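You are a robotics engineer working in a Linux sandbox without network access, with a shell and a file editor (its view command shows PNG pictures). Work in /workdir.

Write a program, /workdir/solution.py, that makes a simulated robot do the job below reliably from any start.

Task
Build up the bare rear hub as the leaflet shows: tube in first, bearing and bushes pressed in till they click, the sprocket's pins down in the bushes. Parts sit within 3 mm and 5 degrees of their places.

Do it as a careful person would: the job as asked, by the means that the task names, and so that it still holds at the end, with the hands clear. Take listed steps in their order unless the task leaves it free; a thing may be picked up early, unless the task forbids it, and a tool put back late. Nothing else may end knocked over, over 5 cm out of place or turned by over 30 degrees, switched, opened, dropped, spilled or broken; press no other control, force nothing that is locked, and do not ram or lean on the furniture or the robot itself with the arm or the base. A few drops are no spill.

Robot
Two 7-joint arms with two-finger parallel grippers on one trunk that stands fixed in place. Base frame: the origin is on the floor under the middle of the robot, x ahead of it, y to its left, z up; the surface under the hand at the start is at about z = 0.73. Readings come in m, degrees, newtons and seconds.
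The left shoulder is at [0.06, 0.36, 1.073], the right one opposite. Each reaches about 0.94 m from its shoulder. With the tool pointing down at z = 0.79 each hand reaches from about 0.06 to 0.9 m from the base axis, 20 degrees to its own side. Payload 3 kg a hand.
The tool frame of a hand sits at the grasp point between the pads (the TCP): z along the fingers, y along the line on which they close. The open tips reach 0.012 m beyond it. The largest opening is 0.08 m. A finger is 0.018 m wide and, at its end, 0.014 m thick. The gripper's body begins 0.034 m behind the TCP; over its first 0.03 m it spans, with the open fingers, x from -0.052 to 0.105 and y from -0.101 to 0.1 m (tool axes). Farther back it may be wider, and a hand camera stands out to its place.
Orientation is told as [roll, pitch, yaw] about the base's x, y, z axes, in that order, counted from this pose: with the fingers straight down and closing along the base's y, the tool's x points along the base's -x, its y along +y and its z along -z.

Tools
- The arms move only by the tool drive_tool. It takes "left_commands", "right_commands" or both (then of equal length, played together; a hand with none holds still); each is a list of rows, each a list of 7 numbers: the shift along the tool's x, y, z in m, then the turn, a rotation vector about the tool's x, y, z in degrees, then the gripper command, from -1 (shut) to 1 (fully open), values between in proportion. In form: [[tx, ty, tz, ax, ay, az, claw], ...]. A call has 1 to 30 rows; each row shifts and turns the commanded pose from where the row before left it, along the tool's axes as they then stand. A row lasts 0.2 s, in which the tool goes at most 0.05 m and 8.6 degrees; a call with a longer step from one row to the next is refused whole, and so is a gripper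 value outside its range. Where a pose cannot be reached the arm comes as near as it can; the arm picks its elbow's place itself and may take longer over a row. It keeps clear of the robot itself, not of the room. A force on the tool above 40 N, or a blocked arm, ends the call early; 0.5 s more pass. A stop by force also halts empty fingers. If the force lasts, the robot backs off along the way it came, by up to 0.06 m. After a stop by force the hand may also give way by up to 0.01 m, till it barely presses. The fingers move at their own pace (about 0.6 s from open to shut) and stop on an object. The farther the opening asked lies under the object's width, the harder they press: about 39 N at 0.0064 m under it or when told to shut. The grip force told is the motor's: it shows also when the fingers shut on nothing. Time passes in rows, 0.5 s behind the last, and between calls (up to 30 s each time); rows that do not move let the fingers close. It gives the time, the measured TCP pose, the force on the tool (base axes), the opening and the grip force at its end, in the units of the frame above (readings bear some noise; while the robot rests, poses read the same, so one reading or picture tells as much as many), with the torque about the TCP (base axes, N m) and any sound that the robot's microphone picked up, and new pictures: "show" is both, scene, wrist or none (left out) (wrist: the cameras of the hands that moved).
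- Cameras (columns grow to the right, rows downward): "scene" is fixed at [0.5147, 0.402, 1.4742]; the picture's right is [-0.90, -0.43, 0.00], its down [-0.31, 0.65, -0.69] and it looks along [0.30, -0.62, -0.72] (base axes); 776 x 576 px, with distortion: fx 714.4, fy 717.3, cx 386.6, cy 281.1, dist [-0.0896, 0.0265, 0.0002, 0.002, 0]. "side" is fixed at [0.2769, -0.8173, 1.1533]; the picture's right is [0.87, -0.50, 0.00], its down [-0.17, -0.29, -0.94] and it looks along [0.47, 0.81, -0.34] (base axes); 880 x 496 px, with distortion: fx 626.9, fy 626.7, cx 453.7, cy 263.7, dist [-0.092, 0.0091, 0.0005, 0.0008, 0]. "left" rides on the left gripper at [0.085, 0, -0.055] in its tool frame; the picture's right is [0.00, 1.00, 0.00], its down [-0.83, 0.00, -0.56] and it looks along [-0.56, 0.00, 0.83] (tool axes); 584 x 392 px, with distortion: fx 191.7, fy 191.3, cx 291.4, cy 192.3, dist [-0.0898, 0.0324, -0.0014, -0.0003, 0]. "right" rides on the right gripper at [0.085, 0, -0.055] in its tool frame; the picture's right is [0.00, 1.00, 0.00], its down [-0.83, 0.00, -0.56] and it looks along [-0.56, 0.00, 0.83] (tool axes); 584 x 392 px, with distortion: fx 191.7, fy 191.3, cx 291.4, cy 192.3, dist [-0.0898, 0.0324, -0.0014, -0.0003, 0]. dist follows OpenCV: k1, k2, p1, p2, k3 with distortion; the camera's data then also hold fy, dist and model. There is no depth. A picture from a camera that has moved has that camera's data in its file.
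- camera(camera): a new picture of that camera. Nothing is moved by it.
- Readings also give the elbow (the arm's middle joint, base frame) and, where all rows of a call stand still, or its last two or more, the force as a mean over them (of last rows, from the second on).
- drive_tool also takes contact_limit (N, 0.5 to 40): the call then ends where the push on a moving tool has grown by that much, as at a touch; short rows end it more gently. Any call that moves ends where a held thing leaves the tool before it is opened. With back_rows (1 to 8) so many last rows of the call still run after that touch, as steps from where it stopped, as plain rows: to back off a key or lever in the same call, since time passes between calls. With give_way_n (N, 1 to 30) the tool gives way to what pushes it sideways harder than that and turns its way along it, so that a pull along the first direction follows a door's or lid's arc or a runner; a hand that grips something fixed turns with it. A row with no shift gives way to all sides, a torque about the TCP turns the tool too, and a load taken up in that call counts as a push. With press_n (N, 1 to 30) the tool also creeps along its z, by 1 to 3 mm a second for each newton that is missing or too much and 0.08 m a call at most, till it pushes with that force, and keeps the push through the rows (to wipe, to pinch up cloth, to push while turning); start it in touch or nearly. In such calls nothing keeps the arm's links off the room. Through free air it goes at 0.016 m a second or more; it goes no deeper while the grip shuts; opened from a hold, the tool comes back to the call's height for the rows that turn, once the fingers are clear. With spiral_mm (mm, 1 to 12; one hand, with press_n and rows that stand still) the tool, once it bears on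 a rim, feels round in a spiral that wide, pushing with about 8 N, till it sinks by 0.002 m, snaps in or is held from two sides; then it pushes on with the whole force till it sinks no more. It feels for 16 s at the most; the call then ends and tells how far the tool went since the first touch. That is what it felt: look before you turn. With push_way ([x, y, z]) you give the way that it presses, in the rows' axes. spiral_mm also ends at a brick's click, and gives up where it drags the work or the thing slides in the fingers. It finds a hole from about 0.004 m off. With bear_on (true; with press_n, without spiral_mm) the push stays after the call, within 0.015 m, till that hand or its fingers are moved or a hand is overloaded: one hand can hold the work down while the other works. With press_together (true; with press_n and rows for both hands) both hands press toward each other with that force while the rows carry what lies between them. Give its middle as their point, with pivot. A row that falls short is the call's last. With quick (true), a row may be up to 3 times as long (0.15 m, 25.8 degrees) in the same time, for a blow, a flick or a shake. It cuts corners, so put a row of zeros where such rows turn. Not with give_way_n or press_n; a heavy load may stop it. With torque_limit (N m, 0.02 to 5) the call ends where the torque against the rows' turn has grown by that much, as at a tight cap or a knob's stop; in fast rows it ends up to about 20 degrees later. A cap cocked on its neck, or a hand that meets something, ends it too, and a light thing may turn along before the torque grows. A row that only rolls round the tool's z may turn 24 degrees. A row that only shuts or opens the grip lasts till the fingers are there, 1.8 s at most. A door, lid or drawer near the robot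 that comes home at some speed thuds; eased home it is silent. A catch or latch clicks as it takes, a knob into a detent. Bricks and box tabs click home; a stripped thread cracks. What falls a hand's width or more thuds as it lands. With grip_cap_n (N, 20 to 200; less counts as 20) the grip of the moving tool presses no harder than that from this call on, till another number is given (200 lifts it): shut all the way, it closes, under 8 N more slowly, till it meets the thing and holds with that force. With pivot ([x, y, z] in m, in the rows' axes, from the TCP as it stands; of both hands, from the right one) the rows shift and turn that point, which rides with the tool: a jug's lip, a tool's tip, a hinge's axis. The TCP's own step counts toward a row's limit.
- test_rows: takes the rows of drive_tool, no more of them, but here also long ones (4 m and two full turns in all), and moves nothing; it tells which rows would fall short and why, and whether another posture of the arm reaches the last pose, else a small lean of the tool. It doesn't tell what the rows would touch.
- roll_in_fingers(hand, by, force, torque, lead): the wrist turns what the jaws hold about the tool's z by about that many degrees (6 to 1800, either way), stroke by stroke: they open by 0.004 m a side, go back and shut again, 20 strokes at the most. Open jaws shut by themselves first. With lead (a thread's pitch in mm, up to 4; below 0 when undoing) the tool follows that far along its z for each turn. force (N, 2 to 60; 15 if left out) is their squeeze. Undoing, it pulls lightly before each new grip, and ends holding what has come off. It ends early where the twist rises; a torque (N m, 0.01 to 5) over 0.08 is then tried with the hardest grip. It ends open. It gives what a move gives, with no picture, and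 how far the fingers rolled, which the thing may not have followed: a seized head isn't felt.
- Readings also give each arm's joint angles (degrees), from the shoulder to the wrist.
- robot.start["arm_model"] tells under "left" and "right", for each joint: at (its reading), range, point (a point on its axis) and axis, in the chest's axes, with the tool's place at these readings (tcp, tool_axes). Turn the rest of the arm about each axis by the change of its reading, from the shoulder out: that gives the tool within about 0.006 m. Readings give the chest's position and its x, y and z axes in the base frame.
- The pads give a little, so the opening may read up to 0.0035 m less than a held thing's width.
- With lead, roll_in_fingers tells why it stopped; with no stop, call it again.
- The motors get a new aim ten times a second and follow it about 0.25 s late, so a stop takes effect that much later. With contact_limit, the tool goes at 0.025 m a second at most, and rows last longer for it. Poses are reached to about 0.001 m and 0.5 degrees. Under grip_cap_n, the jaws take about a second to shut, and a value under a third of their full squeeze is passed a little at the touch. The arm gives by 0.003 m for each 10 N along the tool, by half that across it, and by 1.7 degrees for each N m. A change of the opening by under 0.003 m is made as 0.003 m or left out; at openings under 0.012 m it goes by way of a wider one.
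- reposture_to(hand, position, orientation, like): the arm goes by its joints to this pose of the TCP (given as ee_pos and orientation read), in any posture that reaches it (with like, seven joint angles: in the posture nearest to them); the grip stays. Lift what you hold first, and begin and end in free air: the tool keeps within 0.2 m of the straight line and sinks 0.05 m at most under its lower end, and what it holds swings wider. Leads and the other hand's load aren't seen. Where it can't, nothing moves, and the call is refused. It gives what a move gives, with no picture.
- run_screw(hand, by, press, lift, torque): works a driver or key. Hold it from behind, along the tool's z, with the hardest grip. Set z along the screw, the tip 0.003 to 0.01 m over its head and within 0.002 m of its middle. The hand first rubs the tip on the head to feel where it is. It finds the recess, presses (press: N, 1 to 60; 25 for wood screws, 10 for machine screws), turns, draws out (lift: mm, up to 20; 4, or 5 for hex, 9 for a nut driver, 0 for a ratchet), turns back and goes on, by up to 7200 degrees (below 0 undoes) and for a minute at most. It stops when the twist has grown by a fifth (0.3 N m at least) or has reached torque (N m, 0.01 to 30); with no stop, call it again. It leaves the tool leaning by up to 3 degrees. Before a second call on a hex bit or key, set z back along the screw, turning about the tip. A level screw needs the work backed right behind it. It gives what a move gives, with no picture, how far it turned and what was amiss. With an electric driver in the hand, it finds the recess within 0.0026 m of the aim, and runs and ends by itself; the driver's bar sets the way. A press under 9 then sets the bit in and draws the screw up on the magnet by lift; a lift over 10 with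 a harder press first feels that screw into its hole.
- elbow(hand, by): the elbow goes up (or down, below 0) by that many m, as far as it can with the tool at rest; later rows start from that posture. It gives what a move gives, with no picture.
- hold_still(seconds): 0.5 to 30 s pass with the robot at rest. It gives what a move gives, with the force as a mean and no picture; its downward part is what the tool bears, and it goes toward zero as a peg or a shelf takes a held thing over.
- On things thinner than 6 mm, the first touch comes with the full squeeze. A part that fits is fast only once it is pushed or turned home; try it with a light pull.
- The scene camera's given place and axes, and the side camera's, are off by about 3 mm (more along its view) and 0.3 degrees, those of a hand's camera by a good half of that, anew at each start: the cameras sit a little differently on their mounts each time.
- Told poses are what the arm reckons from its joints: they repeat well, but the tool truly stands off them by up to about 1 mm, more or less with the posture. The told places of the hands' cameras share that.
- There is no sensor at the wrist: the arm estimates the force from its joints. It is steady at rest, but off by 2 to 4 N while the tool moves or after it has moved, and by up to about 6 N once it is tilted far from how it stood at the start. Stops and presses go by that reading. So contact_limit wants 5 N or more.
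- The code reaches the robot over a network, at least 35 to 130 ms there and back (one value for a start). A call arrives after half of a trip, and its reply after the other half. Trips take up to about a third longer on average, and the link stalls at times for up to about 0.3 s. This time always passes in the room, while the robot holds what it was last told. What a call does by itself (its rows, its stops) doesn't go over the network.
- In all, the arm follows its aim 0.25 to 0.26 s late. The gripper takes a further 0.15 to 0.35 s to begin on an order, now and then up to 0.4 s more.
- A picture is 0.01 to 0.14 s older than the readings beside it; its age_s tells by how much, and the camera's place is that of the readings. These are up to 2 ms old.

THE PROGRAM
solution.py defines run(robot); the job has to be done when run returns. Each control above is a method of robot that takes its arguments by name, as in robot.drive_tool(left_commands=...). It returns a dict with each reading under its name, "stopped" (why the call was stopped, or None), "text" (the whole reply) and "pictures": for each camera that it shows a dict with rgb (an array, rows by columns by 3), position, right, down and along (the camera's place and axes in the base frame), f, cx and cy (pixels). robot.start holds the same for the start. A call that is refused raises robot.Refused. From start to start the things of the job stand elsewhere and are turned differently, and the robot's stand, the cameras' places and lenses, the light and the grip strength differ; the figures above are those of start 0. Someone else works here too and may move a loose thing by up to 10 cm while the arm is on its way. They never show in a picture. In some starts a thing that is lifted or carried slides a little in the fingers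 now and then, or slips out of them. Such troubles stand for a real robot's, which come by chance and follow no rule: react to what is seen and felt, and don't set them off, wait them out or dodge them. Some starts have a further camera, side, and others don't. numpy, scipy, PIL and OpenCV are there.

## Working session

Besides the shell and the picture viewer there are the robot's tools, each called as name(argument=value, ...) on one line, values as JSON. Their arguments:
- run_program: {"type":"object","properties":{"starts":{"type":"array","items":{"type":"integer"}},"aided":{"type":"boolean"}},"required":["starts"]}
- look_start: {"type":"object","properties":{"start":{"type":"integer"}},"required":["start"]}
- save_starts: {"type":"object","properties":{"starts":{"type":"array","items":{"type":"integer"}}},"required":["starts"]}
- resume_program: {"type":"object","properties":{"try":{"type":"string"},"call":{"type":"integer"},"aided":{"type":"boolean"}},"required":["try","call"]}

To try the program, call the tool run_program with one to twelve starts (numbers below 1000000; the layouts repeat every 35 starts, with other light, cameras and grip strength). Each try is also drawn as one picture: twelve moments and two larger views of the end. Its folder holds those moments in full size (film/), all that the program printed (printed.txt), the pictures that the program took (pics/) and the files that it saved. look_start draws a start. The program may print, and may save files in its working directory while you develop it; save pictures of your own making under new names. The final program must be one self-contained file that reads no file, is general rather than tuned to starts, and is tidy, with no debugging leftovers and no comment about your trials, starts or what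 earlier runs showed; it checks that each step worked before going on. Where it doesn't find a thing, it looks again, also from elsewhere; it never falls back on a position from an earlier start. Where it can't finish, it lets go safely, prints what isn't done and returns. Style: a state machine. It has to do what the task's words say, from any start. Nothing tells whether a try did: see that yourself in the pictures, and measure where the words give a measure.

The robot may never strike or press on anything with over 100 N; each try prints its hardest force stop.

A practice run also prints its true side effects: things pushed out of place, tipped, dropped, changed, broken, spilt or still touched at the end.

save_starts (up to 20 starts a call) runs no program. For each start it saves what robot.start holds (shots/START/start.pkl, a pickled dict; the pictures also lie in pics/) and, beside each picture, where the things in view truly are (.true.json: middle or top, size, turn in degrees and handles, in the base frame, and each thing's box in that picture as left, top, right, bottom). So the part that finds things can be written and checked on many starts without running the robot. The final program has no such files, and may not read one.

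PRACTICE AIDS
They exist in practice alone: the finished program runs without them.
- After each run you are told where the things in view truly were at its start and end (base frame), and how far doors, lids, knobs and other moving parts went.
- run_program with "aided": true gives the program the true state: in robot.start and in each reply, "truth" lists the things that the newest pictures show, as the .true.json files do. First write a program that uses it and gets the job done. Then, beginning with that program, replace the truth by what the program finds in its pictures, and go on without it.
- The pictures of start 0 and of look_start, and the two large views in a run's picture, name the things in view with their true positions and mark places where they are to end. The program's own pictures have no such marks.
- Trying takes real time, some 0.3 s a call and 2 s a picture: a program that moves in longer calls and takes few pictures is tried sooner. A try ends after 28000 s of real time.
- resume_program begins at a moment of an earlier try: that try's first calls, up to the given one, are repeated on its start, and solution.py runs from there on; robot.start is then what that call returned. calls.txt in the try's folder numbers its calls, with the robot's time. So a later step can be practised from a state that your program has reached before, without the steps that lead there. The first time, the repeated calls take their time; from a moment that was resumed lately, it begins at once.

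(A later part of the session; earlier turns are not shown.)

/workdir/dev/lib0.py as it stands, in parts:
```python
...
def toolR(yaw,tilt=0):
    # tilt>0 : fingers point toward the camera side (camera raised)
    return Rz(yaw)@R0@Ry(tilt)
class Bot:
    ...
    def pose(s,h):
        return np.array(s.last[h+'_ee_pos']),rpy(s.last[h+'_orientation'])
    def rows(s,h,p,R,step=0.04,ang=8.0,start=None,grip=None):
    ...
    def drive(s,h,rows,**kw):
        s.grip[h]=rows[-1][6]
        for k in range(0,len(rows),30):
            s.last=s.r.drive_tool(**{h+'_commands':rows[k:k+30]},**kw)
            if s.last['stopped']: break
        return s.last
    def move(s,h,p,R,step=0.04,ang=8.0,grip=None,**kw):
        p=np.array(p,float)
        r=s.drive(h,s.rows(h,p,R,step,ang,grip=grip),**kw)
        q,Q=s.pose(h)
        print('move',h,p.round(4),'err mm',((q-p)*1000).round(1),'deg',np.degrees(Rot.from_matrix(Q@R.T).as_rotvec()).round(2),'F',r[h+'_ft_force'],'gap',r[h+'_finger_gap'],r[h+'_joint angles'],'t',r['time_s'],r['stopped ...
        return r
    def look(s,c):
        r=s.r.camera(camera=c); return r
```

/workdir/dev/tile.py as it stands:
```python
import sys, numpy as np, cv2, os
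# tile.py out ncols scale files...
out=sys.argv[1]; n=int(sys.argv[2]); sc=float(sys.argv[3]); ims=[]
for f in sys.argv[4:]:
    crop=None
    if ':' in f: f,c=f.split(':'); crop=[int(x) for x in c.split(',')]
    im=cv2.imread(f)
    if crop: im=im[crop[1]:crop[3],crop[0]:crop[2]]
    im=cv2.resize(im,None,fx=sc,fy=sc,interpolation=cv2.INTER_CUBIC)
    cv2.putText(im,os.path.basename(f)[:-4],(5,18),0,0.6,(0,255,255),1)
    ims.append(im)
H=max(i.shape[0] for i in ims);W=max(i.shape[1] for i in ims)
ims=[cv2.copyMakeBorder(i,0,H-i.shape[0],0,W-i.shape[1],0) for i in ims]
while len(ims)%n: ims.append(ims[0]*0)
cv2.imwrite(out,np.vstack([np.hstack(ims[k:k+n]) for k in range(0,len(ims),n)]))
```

View /workdir/dev/t.png

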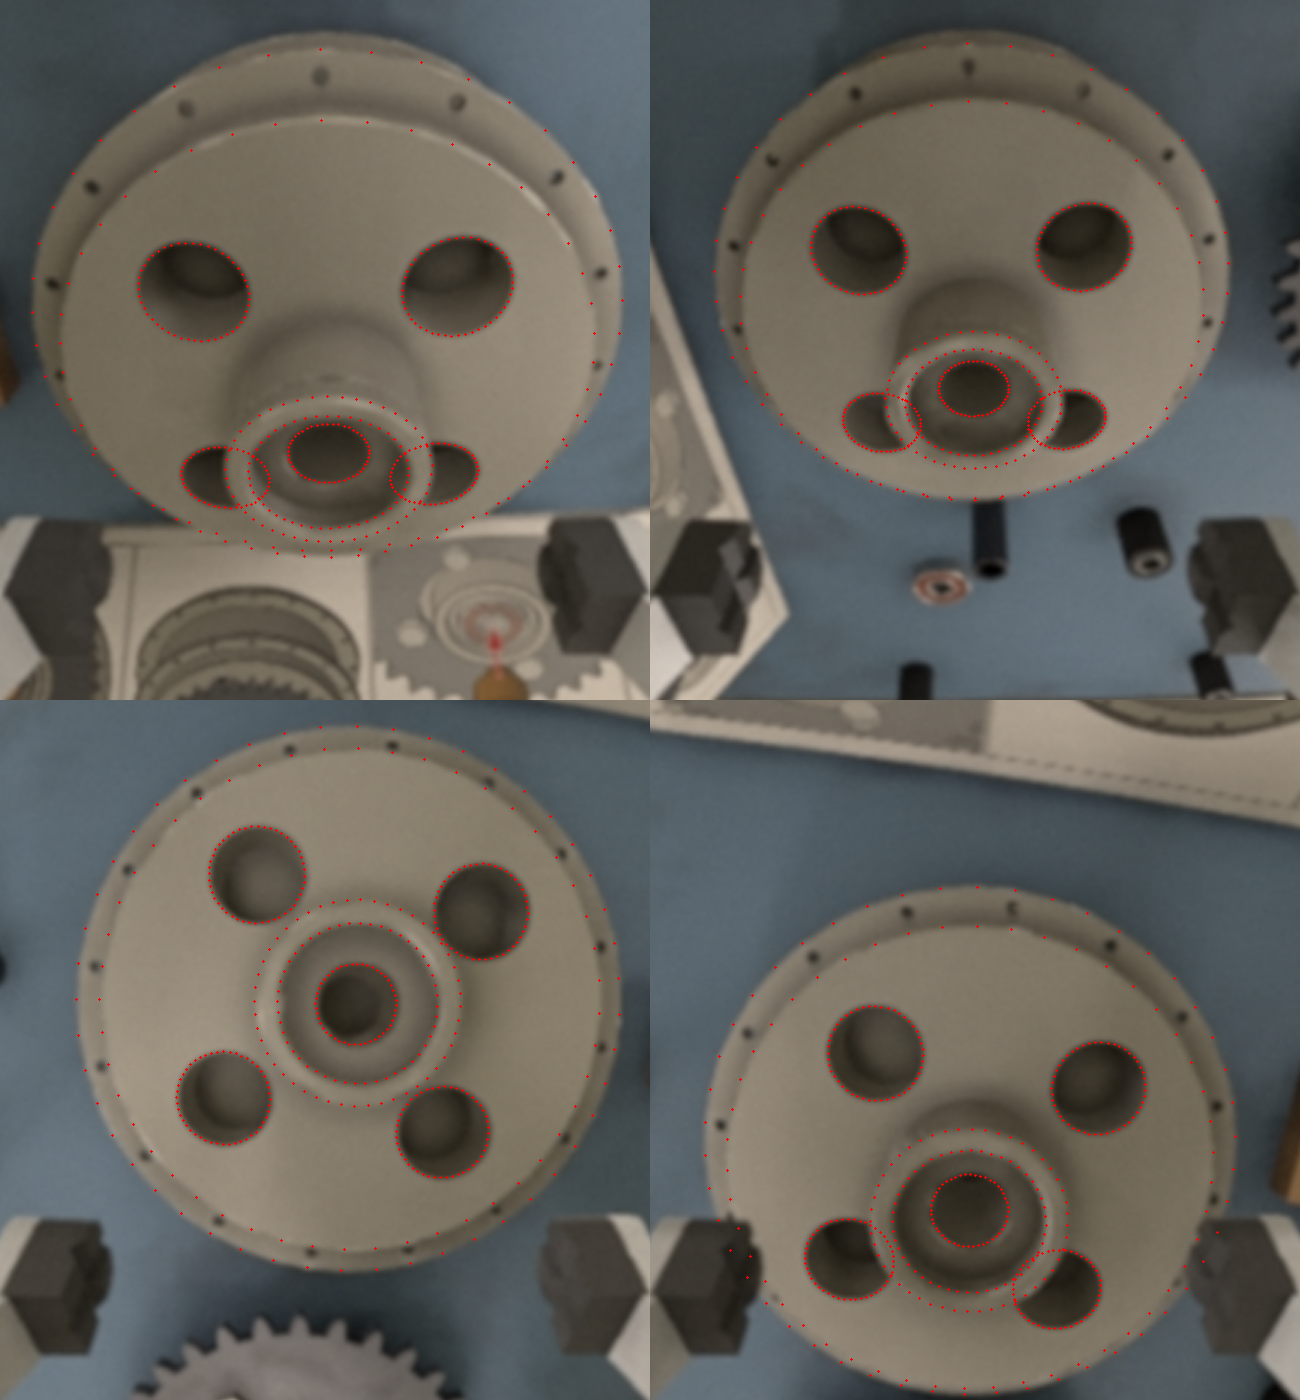

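```bash
cd /workdir; cat >> dev/lib0.py <<'E'
def things(r):
    T={}
    tr=r['truth']
    for t in tr['things'] if isinstance(tr,dict) else tr: T.setdefault(t['name'].split()[-1],[]).append(t)
    return T
def brief(r,h):
    skip=('chest','left_' if h=='right' else 'right_','elbow','allow a turn')
    print('   |'+' | '.join(l for l in r['text'].split('\n') if not any(k in l for k in skip)))
def extra(s,h,g,n=1,**kw):
    r=s.drive(h,[[0,0,0,0,0,0,g]]*n,**kw); brief(r,h); return r
Bot.claw=extra
def gapcmd(w): return w/0.04-1
def tr(b,h,*names):
    r=b.look(h); T=things(r)
    for n in names: print('   truth',n,[(t['centre'],t['tilt'],t['foot_top_z'],t['yaw']) for t in T.get(n,[])])
    return T
E
cat > solution.py <<'E'
import sys; sys.path.insert(0,'/workdir/dev')
from lib0 import *
def run(robot):
    b=Bot(robot); T=things(robot.start)
    hub=np.array(T['hub'][0]['centre']); 
    b.move('left',[0.5,0.35,1.05],toolR(0))
    h='right'
    b.move(h,[0.6,-.2,1.0],toolR(95,0))
    R=toolR(190,15)
    b.move(h,[0.66,-.1,0.95],R); b.look(h)
    # tube
    c=T['tube'][0]['centre']; Rp=toolR(235,15)
    b.move(h,[c[0],c[1],0.86],Rp,grip=gapcmd(.045))
    b.move(h,[c[0],c[1],0.80],Rp); b.look(h)
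    b.move(h,[c[0],c[1],0.772],Rp,step=.01); b.look(h)
    b.claw(h,-1); tr(b,h,'tube')
    b.move(h,[c[0],c[1],0.88],Rp); tr(b,h,'tube')
    b.move(h,[hub[0],hub[1],0.88],R); b.move(h,[hub[0],hub[1],0.865],R); tr(b,h,'tube')
    r=b.move(h,[hub[0],hub[1],0.828],R,step=.005,contact_limit=8); brief(r,h); tr(b,h,'tube')
    b.claw(h,gapcmd(.03)); tr(b,h,'tube')
    b.move(h,[hub[0],hub[1],0.87],R); tr(b,h,'tube')
    # bearing
    c=T['bearing'][0]['centre']; Rp=toolR(200,15)
    b.move(h,[c[0],c[1],0.87],Rp,grip=gapcmd(.06))
    b.move(h,[c[0],c[1],0.78],Rp); b.look(h)
    b.move(h,[c[0],c[1],0.748],Rp,step=.01); b.look(h)
    b.claw(h,-1); tr(b,h,'bearing')
    b.move(h,[c[0],c[1],0.87],Rp); tr(b,h,'bearing')
    b.move(h,[hub[0],hub[1],0.87],R); b.move(h,[hub[0],hub[1],0.842],R); tr(b,h,'bearing')
    r=b.move(h,[hub[0],hub[1],0.825],R,step=.004,contact_limit=8); brief(r,h); tr(b,h,'bearing')
    b.claw(h,gapcmd(.045)); tr(b,h,'bearing')
    b.move(h,[hub[0],hub[1],0.85],R); b.claw(h,-1); tr(b,h,'bearing')
    r=b.move(h,[hub[0],hub[1],0.82],R,step=.004,contact_limit=6); brief(r,h); tr(b,h,'bearing')
    r=b.claw(h,-1,n=10,press_n=28,push_way=list(R.T@[0,0,-1.])); tr(b,h,'bearing')
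    b.move(h,[hub[0],hub[1],0.87],R); tr(b,h,'bearing','hub')
    # bush
    c=[t['centre'] for t in T['bush'] if abs(t['centre'][1]+.032)<.01][0]; Rp=toolR(220,15)
    a=np.radians(T['hub'][0]['yaw']+45); pk=hub[:2]+.040*np.array([np.cos(a),np.sin(a)]); Rq=toolR(np.degrees(a)+180,15); print(pk)
    b.move(h,[c[0],c[1],0.87],Rp,grip=gapcmd(.05))
    b.move(h,[c[0],c[1],0.79],Rp); b.look(h)
    b.move(h,[c[0],c[1],0.760],Rp,step=.01); b.look(h)
    b.claw(h,-1); tr(b,h,'bush')
    b.move(h,[c[0],c[1],0.87],Rp); tr(b,h,'bush')
    b.move(h,[pk[0],pk[1],0.87],Rq); b.move(h,[pk[0],pk[1],0.83],Rq); tr(b,h,'bush')
    r=b.move(h,[pk[0],pk[1],0.80],Rq,step=.004,contact_limit=8); brief(r,h); tr(b,h,'bush'); b.look('side')
    b.claw(h,gapcmd(.035)); tr(b,h,'bush')
    b.move(h,[pk[0],pk[1],0.835],Rq); b.claw(h,-1); tr(b,h,'bush')
    r=b.move(h,[pk[0],pk[1],0.80],Rq,step=.004,contact_limit=6); brief(r,h); tr(b,h,'bush')
    r=b.claw(h,-1,n=10,press_n=28,push_way=list(Rq.T@[0,0,-1.])); tr(b,h,'bush');b.look('side')
    b.move(h,[pk[0],pk[1],0.87],Rq); tr(b,h,'bush','hub')
E
```

```text
(no output)
```

run_program(starts=[22], aided=true)

```text
start 22: the program ran to its end; ended at 66 s after 74 calls; force stops 0; side effects: none; picture: runs/005_start22/film.png
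truly, at the start (base frame, m): bare rear hub middle [0.759, -0.18, 0.774], turned -89.0 degrees; black bearing spacer tube middle [0.751, -0.05, 0.751], turned 152.0 degrees; rear sprocket middle [0.591, -0.192, 0.749], turned -93.0 degrees; axle collar middle [0.667, -0.396, 0.742], turned 148.0 degrees; sealed wheel bearing middle [0.776, 0.012, 0.735], turned 105.0 degrees; rubber cush bush middle [0.602, 0.113, 0.744], turned -10.0 degrees; rubber cush bush middle [0.674, -0.032, 0.744], turned 0.0 degrees; rubber cush bush middle [0.659, -0.329, 0.744], turned 167.0 degrees; rubber cush bush middle [0.797, 0.121, 0.744], turned 70.0 degrees; collar block middle [0.775, -0.32, 0.737], turned -90.0 degrees; blue plastic tray middle [0.76, 0.395, 0.745], turned -90.0 degrees
truly, at the end (base frame, m): bare rear hub middle [0.759, -0.18, 0.774], turned -89.0 degrees; black bearing spacer tube middle [0.759, -0.18, 0.79], turned 110.0 degrees; rear sprocket middle [0.591, -0.192, 0.749], turned -93.0 degrees; axle collar middle [0.667, -0.396, 0.742], turned 148.0 degrees; sealed wheel bearing middle [0.759, -0.18, 0.816], turned 94.0 degrees; rubber cush bush middle [0.602, 0.113, 0.744], turned -10.0 degrees; rubber cush bush middle [0.788, -0.208, 0.784], turned -86.0 degrees; rubber cush bush middle [0.659, -0.329, 0.744], turned 167.0 degrees; rubber cush bush middle [0.797, 0.121, 0.744], turned 70.0 degrees; collar block middle [0.775, -0.32, 0.737], turned -90.0 degrees; rear hub leaflet middle [0.97, -0.161, 0.863], turned -88.0 degrees; blue plastic tray middle [0.76, 0.395, 0.745], turned -90.0 degrees
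] | right_orientation: [0.0, 14.9, 136.0] | right_ft_force: [-2.3, 1.3, 0.5] | right_mean force: [-2.32, 1.33, 0.5] | right_moment: [-0.04, -0.48, 0.13] | right_finger_gap: 0.0 | right_finger_force: 28.7 | right_joint angles: [11.9, 48.2, 2.0, 84.2, -21.5, 41.3, -107.4]
   truth bush [([0.602, 0.113, 0.744], 0, [0.73, 0.758], -10.0), ([0.788, -0.208, 0.785], 0, [0.771, 0.799], -86.0), ([0.659, -0.329, 0.744], 0, [0.73, 0.758], 167.0), ([0.797, 0.121, 0.744], 0, [0.73, 0.758], 70.0)]
move right [ 0.7878 -0.2078  0.8   ] err mm [ 0.  -0.  13.8] deg [ 0.07  0.07 -0.  ] F [-1.1, 0.4, 2.2] gap 0.0 [12.0, 50.1, 1.9, 83.5, -21.9, 40.2, -106.9] t 62.6 stopped in row 6 (right hand): the force on the tool changed by as much as was asked; the commanded pose now lies on the row's line, as far along as the tool got 
   |time_s: 62.6 | right_ee_pos: [0.7878, -0.2078, 0.8138] | right_orientation: [0.0, 14.9, 136.0] | right_ft_force: [-1.1, 0.4, 2.2] | right_moment: [-0.06, -0.22, 0.08] | right_finger_gap: 0.0 | right_finger_force: 29.3 | right_joint angles: [12.0, 50.1, 1.9, 83.5, -21.9, 40.2, -106.9] | stopped in row 6 (right hand): the force on the tool changed by as much as was asked; the commanded pose now lies on the row's line, as far along as the tool got
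   truth bush [([0.602, 0.113, 0.744], 0, [0.73, 0.758], -10.0), ([0.788, -0.208, 0.785], 0, [0.771, 0.799], -86.0), ([0.659, -0.329, 0.744], 0, [0.73, 0.758], 167.0), ([0.797, 0.121, 0.744], 0, [0.73, 0.758], 70.0)]
   |time_s: 65.2 | right_ee_pos: [0.7881, -0.2075, 0.8124] | right_orientation: [-0.2, 15.0, 136.0] | right_ft_force: [-14.0, -3.6, 29.8] | right_mean force: [-11.48, -2.73, 24.49] | right_moment: [-0.12, 0.12, 0.17] | right_finger_gap: 0.0 | right_finger_force: 28.8 | right_joint angles: [11.9, 50.5, 1.9, 83.3, -22.0, 40.0, -106.8] | heard: snap
   truth bush [([0.602, 0.113, 0.744], 0, [0.73, 0.758], -10.0), ([0.788, -0.208, 0.784], 0, [0.77, 0.798], -86.0), ([0.659, -0.329, 0.744], 0, [0.73, 0.758], 167.0), ([0.797, 0.121, 0.744], 0, [0.73, 0.758], 70.0)]
move right [ 0.7878 -0.2078  0.87  ] err mm [ -0.3  -0.2 -16.2] deg [ 0.07  0.07 -0.  ] F [-1.6, -0.1, 0.0] gap 0.0 [11.4, 45.8, 2.9, 84.8, -21.6, 43.2, -107.8] t 66.3  
   truth bush [([0.602, 0.113, 0.744], 0, [0.73, 0.758], -10.0), ([0.788, -0.208, 0.784], 0, [0.77, 0.798], -86.0), ([0.659, -0.329, 0.744], 0, [0.73, 0.758], 167.0), ([0.797, 0.121, 0.744], 0, [0.73, 0.758], 70.0)]
   truth hub [([0.759, -0.18, 0.774], 0, [0.73, 0.818], -89.0)]
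```

```bash
cd /workdir; cat > dev/pp.sh <<'E'
#!/bin/bash
sed -E 's/(right|left)_joint angles: \[[^]]*\]//; s/(right|left)_//g; s/ \[[-0-9., ]*\] t / t /; s/the force on the tool changed by as much as was asked; the commanded pose now lies on the row.s line, as far along as the tool got/TOUCH/g; s/\(\[0\.[0-9]*, -?0\.[0-9]*, 0\.744\], 0, \[0\.73, 0\.758\], -?[0-9.]*\),? ?//g' "$@"
E
chmod +x dev/pp.sh; dev/pp.sh runs/005_start22/printed.txt | head -75; ls runs/005_start22/pics | grep png | tr '\n' ' '
```

```text
move left [0.5  0.35 1.05] err mm [ 0.  -0.7 -0.1] deg [ 0.   0.  -0.1] F [0.9, -1.3, -1.0] gap 0.08 t 2.1  
move right [ 0.6 -0.2  1. ] err mm [0.1 0.4 0.2] deg [0.27 0.33 0.3 ] F [-0.5, 0.3, -0.5] gap 0.08 t 5.2  
move right [ 0.66 -0.1   0.95] err mm [ 0.5 -1.1 -0.3] deg [-0.33 -0.36 -0.2 ] F [-1.6, -0.9, 0.5] gap 0.08 t 8.2  
move right [ 0.751 -0.05   0.86 ] err mm [ 0.8 -0.4  0.3] deg [ 0.08 -0.06  0.1 ] F [-1.1, -0.5, -1.0] gap 0.0449 t 10.0  
move right [ 0.751 -0.05   0.8  ] err mm [-1.2  1.3  0.6] deg [ 0.14  0.02 -0.07] F [-1.1, -1.8, 1.8] gap 0.0449 t 10.9  
move right [ 0.751 -0.05   0.772] err mm [ 0.1 -1.  -1.6] deg [ 0.06  0.08 -0.17] F [-0.4, 0.6, 2.0] gap 0.0449 t 12.2  
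   |time_s: 13.9 | ee_pos: [0.7511, -0.0509, 0.7709] | orientation: [-0.1, 15.0, -125.2] | ft_force: [-0.2, 0.6, 2.0] | mean force: [-0.4, 0.61, 2.05] | moment: [-0.14, -0.11, 0.19] | finger_gap: 0.0162 | finger_force: 37.2 | 
   truth tube [([0.752, -0.051, 0.751], 1, [0.73, 0.772], 153.0)]
move right [ 0.751 -0.05   0.88 ] err mm [-0.3 -0.1  0.9] deg [ 0.06  0.08 -0.17] F [0.0, -0.5, -1.7] gap 0.0162 t 15.2  
   truth tube [([0.752, -0.049, 0.861], 1, [0.84, 0.882], 153.0)]
move right [ 0.759 -0.18   0.88 ] err mm [1.2 0.2 0.2] deg [-0.42  0.13  0.2 ] F [0.5, -0.1, -0.6] gap 0.0162 t 17.1  
move right [ 0.759 -0.18   0.865] err mm [ 0.1 -0.1  0.4] deg [ 0.21 -0.06  0.25] F [-0.2, -2.3, 0.6] gap 0.0162 t 18.0  
   truth tube [([0.761, -0.181, 0.845], 1, [0.824, 0.866], 108.0)]
move right [ 0.759 -0.18   0.828] err mm [-0.5  0.4  4.8] deg [ 0.21 -0.07 -0.25] F [0.1, -0.7, 0.5] gap 0.016 t 20.4 stopped in row 8 (right hand): TOUCH 
   |time_s: 20.4 | ee_pos: [0.7585, -0.1796, 0.8328] | orientation: [-0.2, 15.1, -170.3] | ft_force: [0.1, -0.7, 0.5] | moment: [0.32, -0.02, 0.31] | finger_gap: 0.016 | finger_force: 36.8 |  | stopped in row 8 (right hand): TOUCH
   truth tube [([0.759, -0.18, 0.813], 2, [0.792, 0.834], 109.0)]
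   |time_s: 21.6 | ee_pos: [0.7596, -0.1797, 0.8326] | orientation: [-0.2, 15.1, -170.2] | ft_force: [-0.5, -0.8, -0.7] | mean force: [-0.69, -0.89, 0.09] | moment: [0.16, -0.06, 0.28] | finger_gap: 0.03 | finger_force: 0.1 | 
   truth tube [([0.759, -0.18, 0.79], 0, [0.769, 0.811], 109.0)]
move right [ 0.759 -0.18   0.87 ] err mm [-0.7 -0.3  0.4] deg [-0.29 -0.05 -0.18] F [-1.8, 0.4, 0.3] gap 0.03 t 22.6  
   truth tube [([0.759, -0.18, 0.79], 0, [0.769, 0.811], 109.0)]
move right [0.776 0.012 0.87 ] err mm [-0.4  0.2 -1. ] deg [-0.07  0.19  0.  ] F [0.8, -1.0, 0.1] gap 0.0601 t 24.3  
move right [0.776 0.012 0.78 ] err mm [0.  0.4 0.7] deg [0.09 0.03 0.03] F [-0.1, -0.8, -0.8] gap 0.0601 t 25.6  
move right [0.776 0.012 0.748] err mm [0.7 0.3 0.2] deg [ 0.01 -0.31 -0.03] F [-1.7, -0.3, 0.0] gap 0.0601 t 27.0  
   |time_s: 28.7 | ee_pos: [0.7767, 0.0123, 0.7481] | orientation: [0.1, 15.4, -160.0] | ft_force: [-1.6, -0.4, -0.1] | mean force: [-1.67, -0.36, -0.07] | moment: [0.07, -0.22, 0.01] | finger_gap: 0.0307 | finger_force: 37.4 | 
   truth bearing [([0.776, 0.011, 0.735], 0, [0.73, 0.74], 105.0)]
move right [0.776 0.012 0.87 ] err mm [ 0.3 -0.7 -0.5] deg [-0.28  0.22  0.05] F [0.0, 0.7, 0.6] gap 0.0307 t 30.1  
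   truth bearing [([0.776, 0.01, 0.857], 1, [0.851, 0.862], 105.0)]
move right [ 0.759 -0.18   0.87 ] err mm [ 0.2  0.8 -0.8] deg [ 0.11 -0.08  0.23] F [0.5, 0.3, 0.0] gap 0.0307 t 31.7  
move right [ 0.759 -0.18   0.842] err mm [ 0.5 -0.3  0.3] deg [ 0.02 -0.1   0.1 ] F [1.1, 1.0, 0.0] gap 0.0307 t 32.6  
   truth bearing [([0.759, -0.181, 0.829], 0, [0.824, 0.834], 95.0)]
move right [ 0.759 -0.18   0.825] err mm [0.  0.6 7.4] deg [ 0.15 -0.28 -0.27] F [0.5, 0.8, 0.7] gap 0.0307 t 34.4 stopped in row 5 (right hand): TOUCH 
   |time_s: 34.4 | ee_pos: [0.759, -0.1794, 0.8324] | orientation: [-0.1, 15.3, -170.3] | ft_force: [0.5, 0.8, 0.7] | moment: [-0.04, -0.1, 0.11] | finger_gap: 0.0307 | finger_force: 36.9 |  | stopped in row 5 (right hand): TOUCH
   truth bearing [([0.759, -0.18, 0.82], 0, [0.815, 0.825], 94.0)]
   |time_s: 35.6 | ee_pos: [0.7589, -0.1803, 0.8324] | orientation: [-0.2, 14.8, -170.4] | ft_force: [0.5, 1.2, 0.3] | mean force: [0.85, 1.32, 0.17] | moment: [-0.05, -0.07, 0.1] | finger_gap: 0.0445 | finger_force: 0.1 | 
   truth bearing [([0.759, -0.18, 0.817], 0, [0.812, 0.822], 94.0)]
move right [ 0.759 -0.18   0.85 ] err mm [-0.4  0.9 -0.6] deg [ 0.15 -0.28  0.23] F [0.2, -0.5, -1.7] gap 0.0445 t 36.4  
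   |time_s: 38.1 | ee_pos: [0.7589, -0.1797, 0.8502] | orientation: [-0.1, 15.4, -169.8] | ft_force: [0.3, -0.2, -0.5] | mean force: [0.24, -0.15, -0.8] | moment: [-0.04, -0.02, -0.07] | finger_gap: 0.0 | finger_force: 28.5 | 
   truth bearing [([0.759, -0.18, 0.817], 0, [0.812, 0.822], 94.0)]
move right [ 0.759 -0.18   0.82 ] err mm [ 0.4  0.7 16.8] deg [-0.24  0.26  0.25] F [1.6, -0.5, 2.0] gap 0.0 t 39.8 stopped in row 6 (right hand): TOUCH 
   |time_s: 39.8 | ee_pos: [0.7594, -0.1793, 0.8368] | orientation: [0.2, 14.7, -169.7] | ft_force: [1.6, -0.5, 2.0] | moment: [0.0, 0.24, 0.11] | finger_gap: 0.0 | finger_force: 28.4 |  | stopped in row 6 (right hand): TOUCH
   truth bearing [([0.759, -0.18, 0.817], 0, [0.812, 0.822], 94.0)]
   |time_s: 42.4 | ee_pos: [0.7594, -0.1793, 0.8357] | orientation: [0.1, 15.0, -169.7] | ft_force: [-8.7, -3.1, 27.9] | mean force: [-6.91, -2.7, 24.17] | moment: [0.0, 0.41, 0.11] | finger_gap: 0.0 | finger_force: 28.4 |  | heard: snap
   truth bearing [([0.759, -0.18, 0.816], 0, [0.811, 0.821], 94.0)]
move right [ 0.759 -0.18   0.87 ] err mm [ -0.4  -0.7 -16.1] deg [-0.1  -0.02 -0.23] F [-2.6, 0.3, 0.2] gap 0.0 t 43.4  
   truth bearing [([0.759, -0.18, 0.816], 0, [0.811, 0.821], 94.0)]
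   truth hub [([0.759, -0.18, 0.774], 0, [0.73, 0.818], -89.0)]
[ 0.78777359 -0.20778633]
move right [ 0.674 -0.032  0.87 ] err mm [ 0.   0.3 -0.5] deg [-0.07 -0.06  0.17] F [2.2, -1.3, -0.2] gap 0.0498 t 45.0  
move right [ 0.674 -0.032  0.79 ] err mm [-0.6  0.8  0.4] deg [ 0.08  0.2  -0.45] F [0.1, 0.0, -0.1] gap 0.0498 t 46.1  
move right [ 0.674 -0.032  0.76 ] err mm [-0.3 -0.4  0.6] deg [-0.08 -0.2   0.15] F [-0.3, -1.3, 1.0] gap 0.0498 t 47.5  
   |time_s: 49.2 | ee_pos: [0.6737, -0.0324, 0.7605] | orientation: [0.2, 15.1, -139.8] | ft_force: [-0.1, -0.9, 0.2] | mean force: [-0.13, -0.99, 0.4] | moment: [0.02, -0.15, 0.22] | finger_gap: 0.0227 | finger_force: 37.1 | 
   truth bush []
move right [ 0.674 -0.032  0.87 ] err mm [ 0.2 -0.4 -0.5] deg [0.07 0.06 0.13] F [1.3, -0.7, 0.1] gap 0.0227 t 50.6  
   truth bush [([0.675, -0.033, 0.853], 0, [0.839, 0.867], -1.0), ]
move right [ 0.7878 -0.2078  0.87  ] err mm [ 0.4 -0.3  0.2] deg [ 0.14 -0.13  0.05] F [-0.7, 1.7, -0.3] gap 0.0227 t 53.4  
move right [ 0.7878 -0.2078  0.83  ] err mm [ 0.2 -0.4  0. ] deg [-0.28  0.13  0.02] F [0.2, 0.2, 0.8] gap 0.0227 t 54.4  
   truth bush [([0.788, -0.21, 0.814], 1, [0.799, 0.828], -85.0), ]
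move right [ 0.7878 -0.2078  0.8   ] err mm [-0.3  0.9  4.4] deg [ 0.14  0.   -0.37] F [-2.3, 1.1, 6.3] gap 0.0227 t 56.6  
   |time_s: 56.6 | ee_pos: [0.7875, -0.2069, 0.8044] | orientation: [-0.1, 14.9, 135.6] | ft_force: [-2.3, 1.1, 6.3] | moment: [0.11, -0.03, 0.13] | finger_gap: 0.0227 | finger_force: 37.1 | 
   truth bush [([0.788, -0.209, 0.788], 0, [0.774, 0.802], -85.0), ]
   |time_s: 58.5 | ee_pos: [0.7875, -0.2069, 0.8044] | orientation: [0.0, 14.9, 135.5] | ft_force: [0.5, 0.1, -0.7] | mean force: [0.29, 0.27, -0.29] | moment: [0.01, -0.05, 0.11] | finger_gap: 0.0347 | finger_force: 0.2 | 
   truth bush [([0.788, -0.208, 0.785], 0, [0.771, 0.799], -86.0), ]
move right [ 0.7878 -0.2078  0.835 ] err mm [-0.3 -1.2 -5. ] deg [ 0.07  0.07 -0.  ] F [-2.1, 1.1, 0.0] gap 0.0347 t 59.3  
   |time_s: 60.7 | ee_pos: [0.7878, -0.2088, 0.8304] | orientation: [0.0, 14.9, 136.0] | ft_force: [-2.3, 1.3, 0.5] | mean force: [-2.32, 1.33, 0.5] | moment: [-0.04, -0.48, 0.13] | finger_gap: 0.0 | finger_force: 28.7 | 
   truth bush [([0.788, -0.208, 0.785], 0, [0.771, 0.799], -86.0), ]
move right [ 0.7878 -0.2078  0.8   ] err mm [ 0.  -0.  13.8] deg [ 0.07  0.07 -0.  ] F [-1.1, 0.4, 2.2] gap 0.0 t 62.6 stopped in row 6 (right hand): TOUCH 
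   |time_s: 62.6 | ee_pos: [0.7878, -0.2078, 0.8138] | orientation: [0.0, 14.9, 136.0] | ft_force: [-1.1, 0.4, 2.2] | moment: [-0.06, -0.22, 0.08] | finger_gap: 0.0 | finger_force: 29.3 |  | stopped in row 6 (right hand): TOUCH
   truth bush [([0.788, -0.208, 0.785], 0, [0.771, 0.799], -86.0), ]
   |time_s: 65.2 | ee_pos: [0.7881, -0.2075, 0.8124] | orientation: [-0.2, 15.0, 136.0] | ft_force: [-14.0, -3.6, 29.8] | mean force: [-11.48, -2.73, 24.49] | moment: [-0.12, 0.12, 0.17] | finger_gap: 0.0 | finger_force: 28.8 |  | heard: snap
   truth bush [([0.788, -0.208, 0.784], 0, [0.77, 0.798], -86.0), ]
move right [ 0.7878 -0.2078  0.87  ] err mm [ -0.3  -0.2 -16.2] deg [ 0.07  0.07 -0.  ] F [-1.6, -0.1, 0.0] gap 0.0 t 66.3  
   truth bush [([0.788, -0.208, 0.784], 0, [0.77, 0.798], -86.0), ]
   truth hub [([0.759, -0.18, 0.774], 0, [0.73, 0.818], -89.0)]
000_left.png 000_right.png 000_scene.png 000_side.png 005_right.png 009_right.png 011_right.png 013_right.png 015_right.png 019_right.png 021_right.png 023_right.png 026_right.png 029_right.png 031_right.png 034_right.png 036_right.png 039_right.png 042_right.png 044_right.png 047_right.png 050_right.png 052_right.png 054_right.png 058_right.png 060_right.png 062_right.png 065_right.png 068_right.png 071_right.png 072_side.png 074_right.png 077_right.png 080_right.png 082_right.png 083_side.png 085_right.png 
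```

```bash
cd /workdir/runs/005_start22/pics; C=190,140,400,330; python3 /workdir/dev/tile.py /workdir/dev/t.png 5 1.8 $(for n in 009 011 015 019 026 029 031 036 039 042 047 052 054 058 060 065 068 071 074 085; do echo ${n}_right.png:$C; done)
```

```text
(no output)
```

View /workdir/dev/t.png

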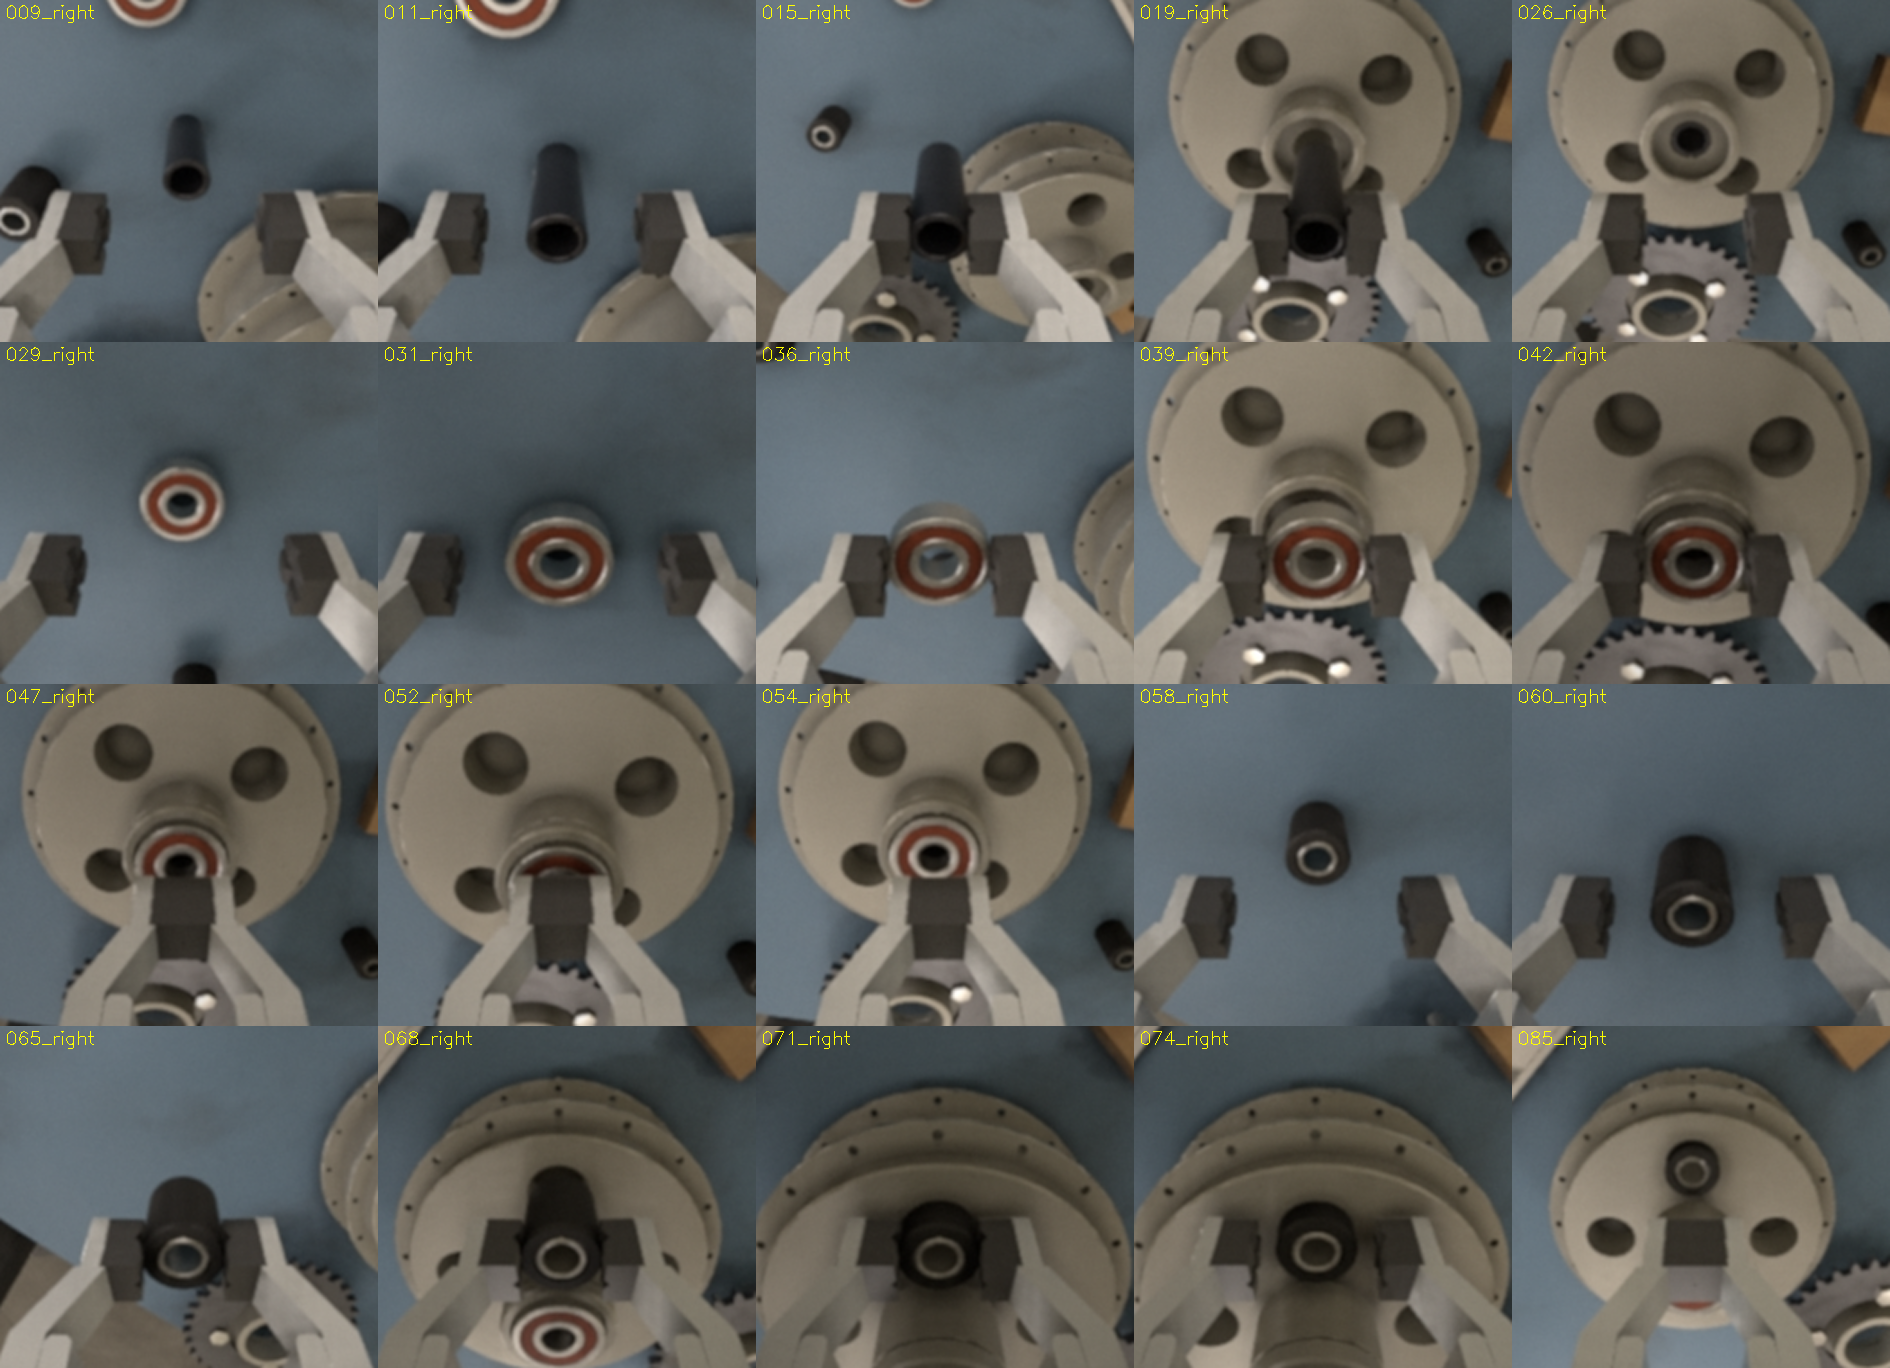

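```bash
cd /workdir; cat >> dev/lib0.py <<'E'
class Bot2(Bot):
    def __init__(s,robot):
        super().__init__(robot); s.cmd={h:s.pose(h) for h in('left','right')}
        for h in s.grip: s.grip[h]=float(np.clip(s.last[h+'_finger_gap']/.04-1,-1,1))
    def sync(s,h): s.cmd[h]=s.pose(h)
    def move(s,h,p,R,step=0.04,ang=8.0,grip=None,quiet=False,**kw):
        p=np.array(p,float)
        r=s.drive(h,s.rows(h,p,R,step,ang,start=s.cmd[h],grip=grip),**kw)
        s.cmd[h]=(p,R)
        q,Q=s.pose(h)
        if r['stopped']: s.sync(h)
        if not quiet: print('move',h,p.round(4),'err mm',((q-p)*1000).round(1),'deg',np.degrees(Rot.from_matrix(Q@R.T).as_rotvec()).round(2),'F',r[h+'_ft_force'],'gap',r[h+'_finger_gap'],'t',r['time_s'],r['stopped'] or '',r.get('heard',''))
        return r
    def fine(s,h,p,R,n=3,**kw):
        p=np.array(p,float); s.move(h,p,R,quiet=True,**kw); log=[]
        for k in range(n+1):
            q,Q=s.pose(h); log.append(((q-p)*1000).round(1).tolist())
            if k==n or np.linalg.norm(q-p)<.0003: break
            s.move(h,s.cmd[h][0]+p-q,R@Q.T@s.cmd[h][1],quiet=True)
        print('fine',log,np.degrees(Rot.from_matrix(Q@R.T).as_rotvec()).round(2))
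    def rel(s,h,d,**kw): return s.move(h,s.cmd[h][0]+d,s.cmd[h][1],**kw)
E
cat > solution.py <<'E'
import sys; sys.path.insert(0,'/workdir/dev')
from lib0 import *
def run(robot):
    b=Bot2(robot); h='right'; b.grip[h]=-1
    hub=np.array([0.759,-0.18]); 
    for c,k,off,yw in [([.659,-.329],3,.002,150),([.602,.113],2,.003,220),([.797,.121],1,-.002,215)]:
        tilt=15 if k!=1 else 25
        Rp=toolR(yw,tilt)
        a=np.radians(-89+45+90*k); pk=hub+.040*np.array([np.cos(a),np.sin(a)]); Rq=toolR({1:226,2:136,3:226}[k],tilt)
        b.rel(h,[0,0,.03],quiet=True)
        b.move(h,[c[0],c[1],0.89],Rp,grip=gapcmd(.05)); b.sync(h)
        b.fine(h,[c[0],c[1],0.763],Rp)
        b.claw(h,-1)
        b.move(h,[c[0],c[1],0.885],Rp,quiet=True)
        b.move(h,[pk[0],pk[1],0.885],Rq,quiet=True); b.fine(h,[pk[0]+off,pk[1],0.832],Rq); tr(b,h,'bush'); print(pk)
        r=b.rel(h,[0,0,-.022],step=.004,contact_limit=8); tr(b,h,'bush')
        if b.pose(h)[0][2]>.818:
            r=b.claw(h,-1,n=3,press_n=10,spiral_mm=5,push_way=list(Rq.T@[0,0,-1.])); tr(b,h,'bush')
        r=b.claw(h,-1,n=10,press_n=26,push_way=list(Rq.T@[0,0,-1.])); tr(b,h,'bush')
        b.claw(h,-1,n=2)
        b.claw(h,gapcmd(.035)); tr(b,h,'bush')
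        b.sync(h); b.rel(h,[0,0,.04]); b.sync(h)
    b.move(h,[hub[0]-.05,hub[1],0.88],toolR(190,30),grip=1); tr(b,h,'bush')
    T=tr(b,h,'sprocket'); s=T['sprocket'][0]
    c=s['centre']; Rp=toolR(s['yaw']+270,15)
    b.move(h,[c[0],c[1],0.88],Rp); b.fine(h,[c[0],c[1],0.79],Rp); b.look(h)
    b.fine(h,[c[0],c[1],0.772],Rp); b.look(h)
    b.claw(h,-1); tr(b,h,'sprocket')
    b.move(h,[c[0],c[1],0.89],Rp); tr(b,h,'sprocket'); b.look('side')
    Rq=toolR(-89+270,15)
    b.move(h,[hub[0],hub[1],0.89],Rq); b.fine(h,[hub[0],hub[1],0.85],Rq); tr(b,h,'sprocket'); b.look('side')
    r=b.rel(h,[0,0,-.035],step=.004,contact_limit=8); tr(b,h,'sprocket'); b.look('side')
    r=b.claw(h,-1,n=10,press_n=15,push_way=list(Rq.T@[0,0,-1.])); tr(b,h,'sprocket')
    b.claw(h,1); tr(b,h,'sprocket'); b.sync(h); b.rel(h,[0,0,.06]); b.sync(h); tr(b,h,'sprocket')
    c=[0.667,-0.396]; Rp=toolR(177,15)
    b.move(h,[c[0],c[1],0.88],Rp,grip=gapcmd(.05)); b.fine(h,[c[0],c[1],0.785],Rp); b.look(h)
    b.fine(h,[c[0],c[1],0.756],Rp); b.look(h)
    b.claw(h,-1); tr(b,h,'collar')
    b.move(h,[c[0],c[1],0.89],Rp); tr(b,h,'collar'); b.look('side')
    b.move(h,[hub[0],hub[1],0.89],Rq); b.fine(h,[hub[0],hub[1],0.853],Rq); tr(b,h,'collar')
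    r=b.rel(h,[0,0,-.025],step=.004,contact_limit=8); tr(b,h,'collar')
    r=b.claw(h,-1,n=10,press_n=15,push_way=list(Rq.T@[0,0,-1.])); tr(b,h,'collar')
    b.claw(h,gapcmd(.04)); tr(b,h,'collar'); b.sync(h); b.rel(h,[0,0,.06]); b.sync(h); tr(b,h,'collar');b.look('side')
E
```

```text
(no output)
```

resume_program(try="runs/005_start22", call=72, aided=true)

```text
start 22: the program ran to its end; ended at 204 s after 136 calls; force stops 0; side effects: none; picture: runs/006_start22/film.png
truly, at the start (base frame, m): bare rear hub middle [0.759, -0.18, 0.774], turned -89.0 degrees; black bearing spacer tube middle [0.751, -0.05, 0.751], turned 152.0 degrees; rear sprocket middle [0.591, -0.192, 0.749], turned -93.0 degrees; axle collar middle [0.667, -0.396, 0.742], turned 148.0 degrees; sealed wheel bearing middle [0.776, 0.012, 0.735], turned 105.0 degrees; rubber cush bush middle [0.602, 0.113, 0.744], turned -10.0 degrees; rubber cush bush middle [0.674, -0.032, 0.744], turned 0.0 degrees; rubber cush bush middle [0.659, -0.329, 0.744], turned 167.0 degrees; rubber cush bush middle [0.797, 0.121, 0.744], turned 70.0 degrees; collar block middle [0.775, -0.32, 0.737], turned -90.0 degrees; blue plastic tray middle [0.76, 0.395, 0.745], turned -90.0 degrees
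truly, at the end (base frame, m): bare rear hub middle [0.76, -0.18, 0.774], turned -89.0 degrees; black bearing spacer tube middle [0.76, -0.18, 0.79], turned 110.0 degrees; rear sprocket middle [0.759, -0.18, 0.811], turned -89.0 degrees; axle collar middle [0.76, -0.18, 0.825], turned 151.0 degrees; sealed wheel bearing middle [0.76, -0.18, 0.816], turned 94.0 degrees; rubber cush bush middle [0.732, -0.152, 0.785], turned -89.0 degrees; rubber cush bush middle [0.789, -0.208, 0.784], turned -86.0 degrees; rubber cush bush middle [0.733, -0.209, 0.785], turned -117.0 degrees; rubber cush bush middle [0.797, 0.121, 0.744], turned 70.0 degrees; collar block middle [0.775, -0.32, 0.737], turned -90.0 degrees; rear hub leaflet middle [0.97, -0.161, 0.863], turned -88.0 degrees; blue plastic tray middle [0.76, 0.395, 0.745], turned -90.0 degrees
.396  0.88 ] err mm [-0.1  1.   1. ] deg [ 0.09 -0.1   0.23] F [1.7, -0.2, -1.5] gap 0.0498 t 180.7  
fine [[0.0, 0.9, 0.6], [-0.4, -0.4, -0.1], [-0.2, 0.3, -0.1], [-0.2, -0.4, 0.1]] [0.  0.  0.2]
fine [[-0.3, 0.1, 1.0], [-0.3, 0.2, -0.4], [-0.2, 0.1, -0.4], [0.6, 0.0, 0.5]] [0.  0.  0.2]
   |time_s: 188.4 | right_ee_pos: [0.6675, -0.396, 0.7564] | right_orientation: [0.0, 15.0, 177.1] | right_ft_force: [0.0, -1.0, 0.4] | right_mean force: [0.11, -0.98, 0.41] | right_moment: [0.04, -0.1, 0.07] | right_finger_gap: 0.0231 | right_finger_force: 37.2 | right_joint angles: [-12.3, 39.4, 5.8, 120.4, -23.1, 5.9, -162.7]
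   truth collar [([0.667, -0.397, 0.742], 0, [0.73, 0.754], 148.0)]
move right [ 0.667 -0.396  0.89 ] err mm [-0.7  0.1  0.3] deg [0.01 0.1  0.1 ] F [-0.4, -0.8, -0.5] gap 0.0231 t 189.8  
   truth collar [([0.666, -0.397, 0.876], 0, [0.864, 0.888], 148.0)]
move right [ 0.759 -0.18   0.89 ] err mm [-0.1 -0.4  1.1] deg [ 0.  -0.1  0.1] F [0.2, 0.5, -0.4] gap 0.0231 t 192.5  
fine [[-0.8, 0.9, 0.0], [0.0, -0.2, -0.3], [0.3, -0.2, 0.6], [0.3, 0.9, 0.1]] [-0.   0.   0.1]
   truth collar [([0.759, -0.18, 0.839], 0, [0.827, 0.851], 152.0)]
move right [ 0.7595 -0.1805  0.8277] err mm [-0.   2.  17.3] deg [-0.19 -0.3   0.05] F [0.7, 0.4, 1.1] gap 0.0231 t 197.9 stopped in row 5 (right hand): the force on the tool changed by as much as was asked; the commanded pose now lies on the row's line, as far along as the tool got 
   truth collar [([0.759, -0.18, 0.83], 0, [0.818, 0.842], 151.0)]
   |time_s: 200.5 | right_ee_pos: [0.7596, -0.1785, 0.8445] | right_orientation: [0.5, 15.2, -179.3] | right_ft_force: [-0.3, 1.2, 13.7] | right_mean force: [-0.2, 1.22, 12.96] | right_moment: [-0.27, 0.03, 0.02] | right_finger_gap: 0.0231 | right_finger_force: 36.6 | right_joint angles: [3.9, 42.2, 11.9, 96.6, -23.8, 29.0, -149.3]
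   truth collar [([0.759, -0.18, 0.83], 1, [0.818, 0.842], 151.0)]
   |time_s: 202.6 | right_ee_pos: [0.7595, -0.1785, 0.8448] | right_orientation: [0.6, 15.2, -179.3] | right_ft_force: [0.1, 0.2, 1.1] | right_mean force: [0.35, 0.33, 1.27] | right_moment: [0.12, -0.05, 0.07] | right_finger_gap: 0.0401 | right_finger_force: 0.2 | right_joint angles: [3.9, 42.1, 11.9, 96.6, -23.9, 29.1, -149.2]
   truth collar [([0.76, -0.18, 0.825], 0, [0.813, 0.837], 151.0)]
move right [ 0.7595 -0.1785  0.9048] err mm [-0.1 -2.  -9.7] deg [0.57 0.41 0.46] F [1.5, 1.3, -1.6] gap 0.0401 t 203.6  
   truth collar [([0.76, -0.18, 0.825], 0, [0.813, 0.837], 151.0)]
```

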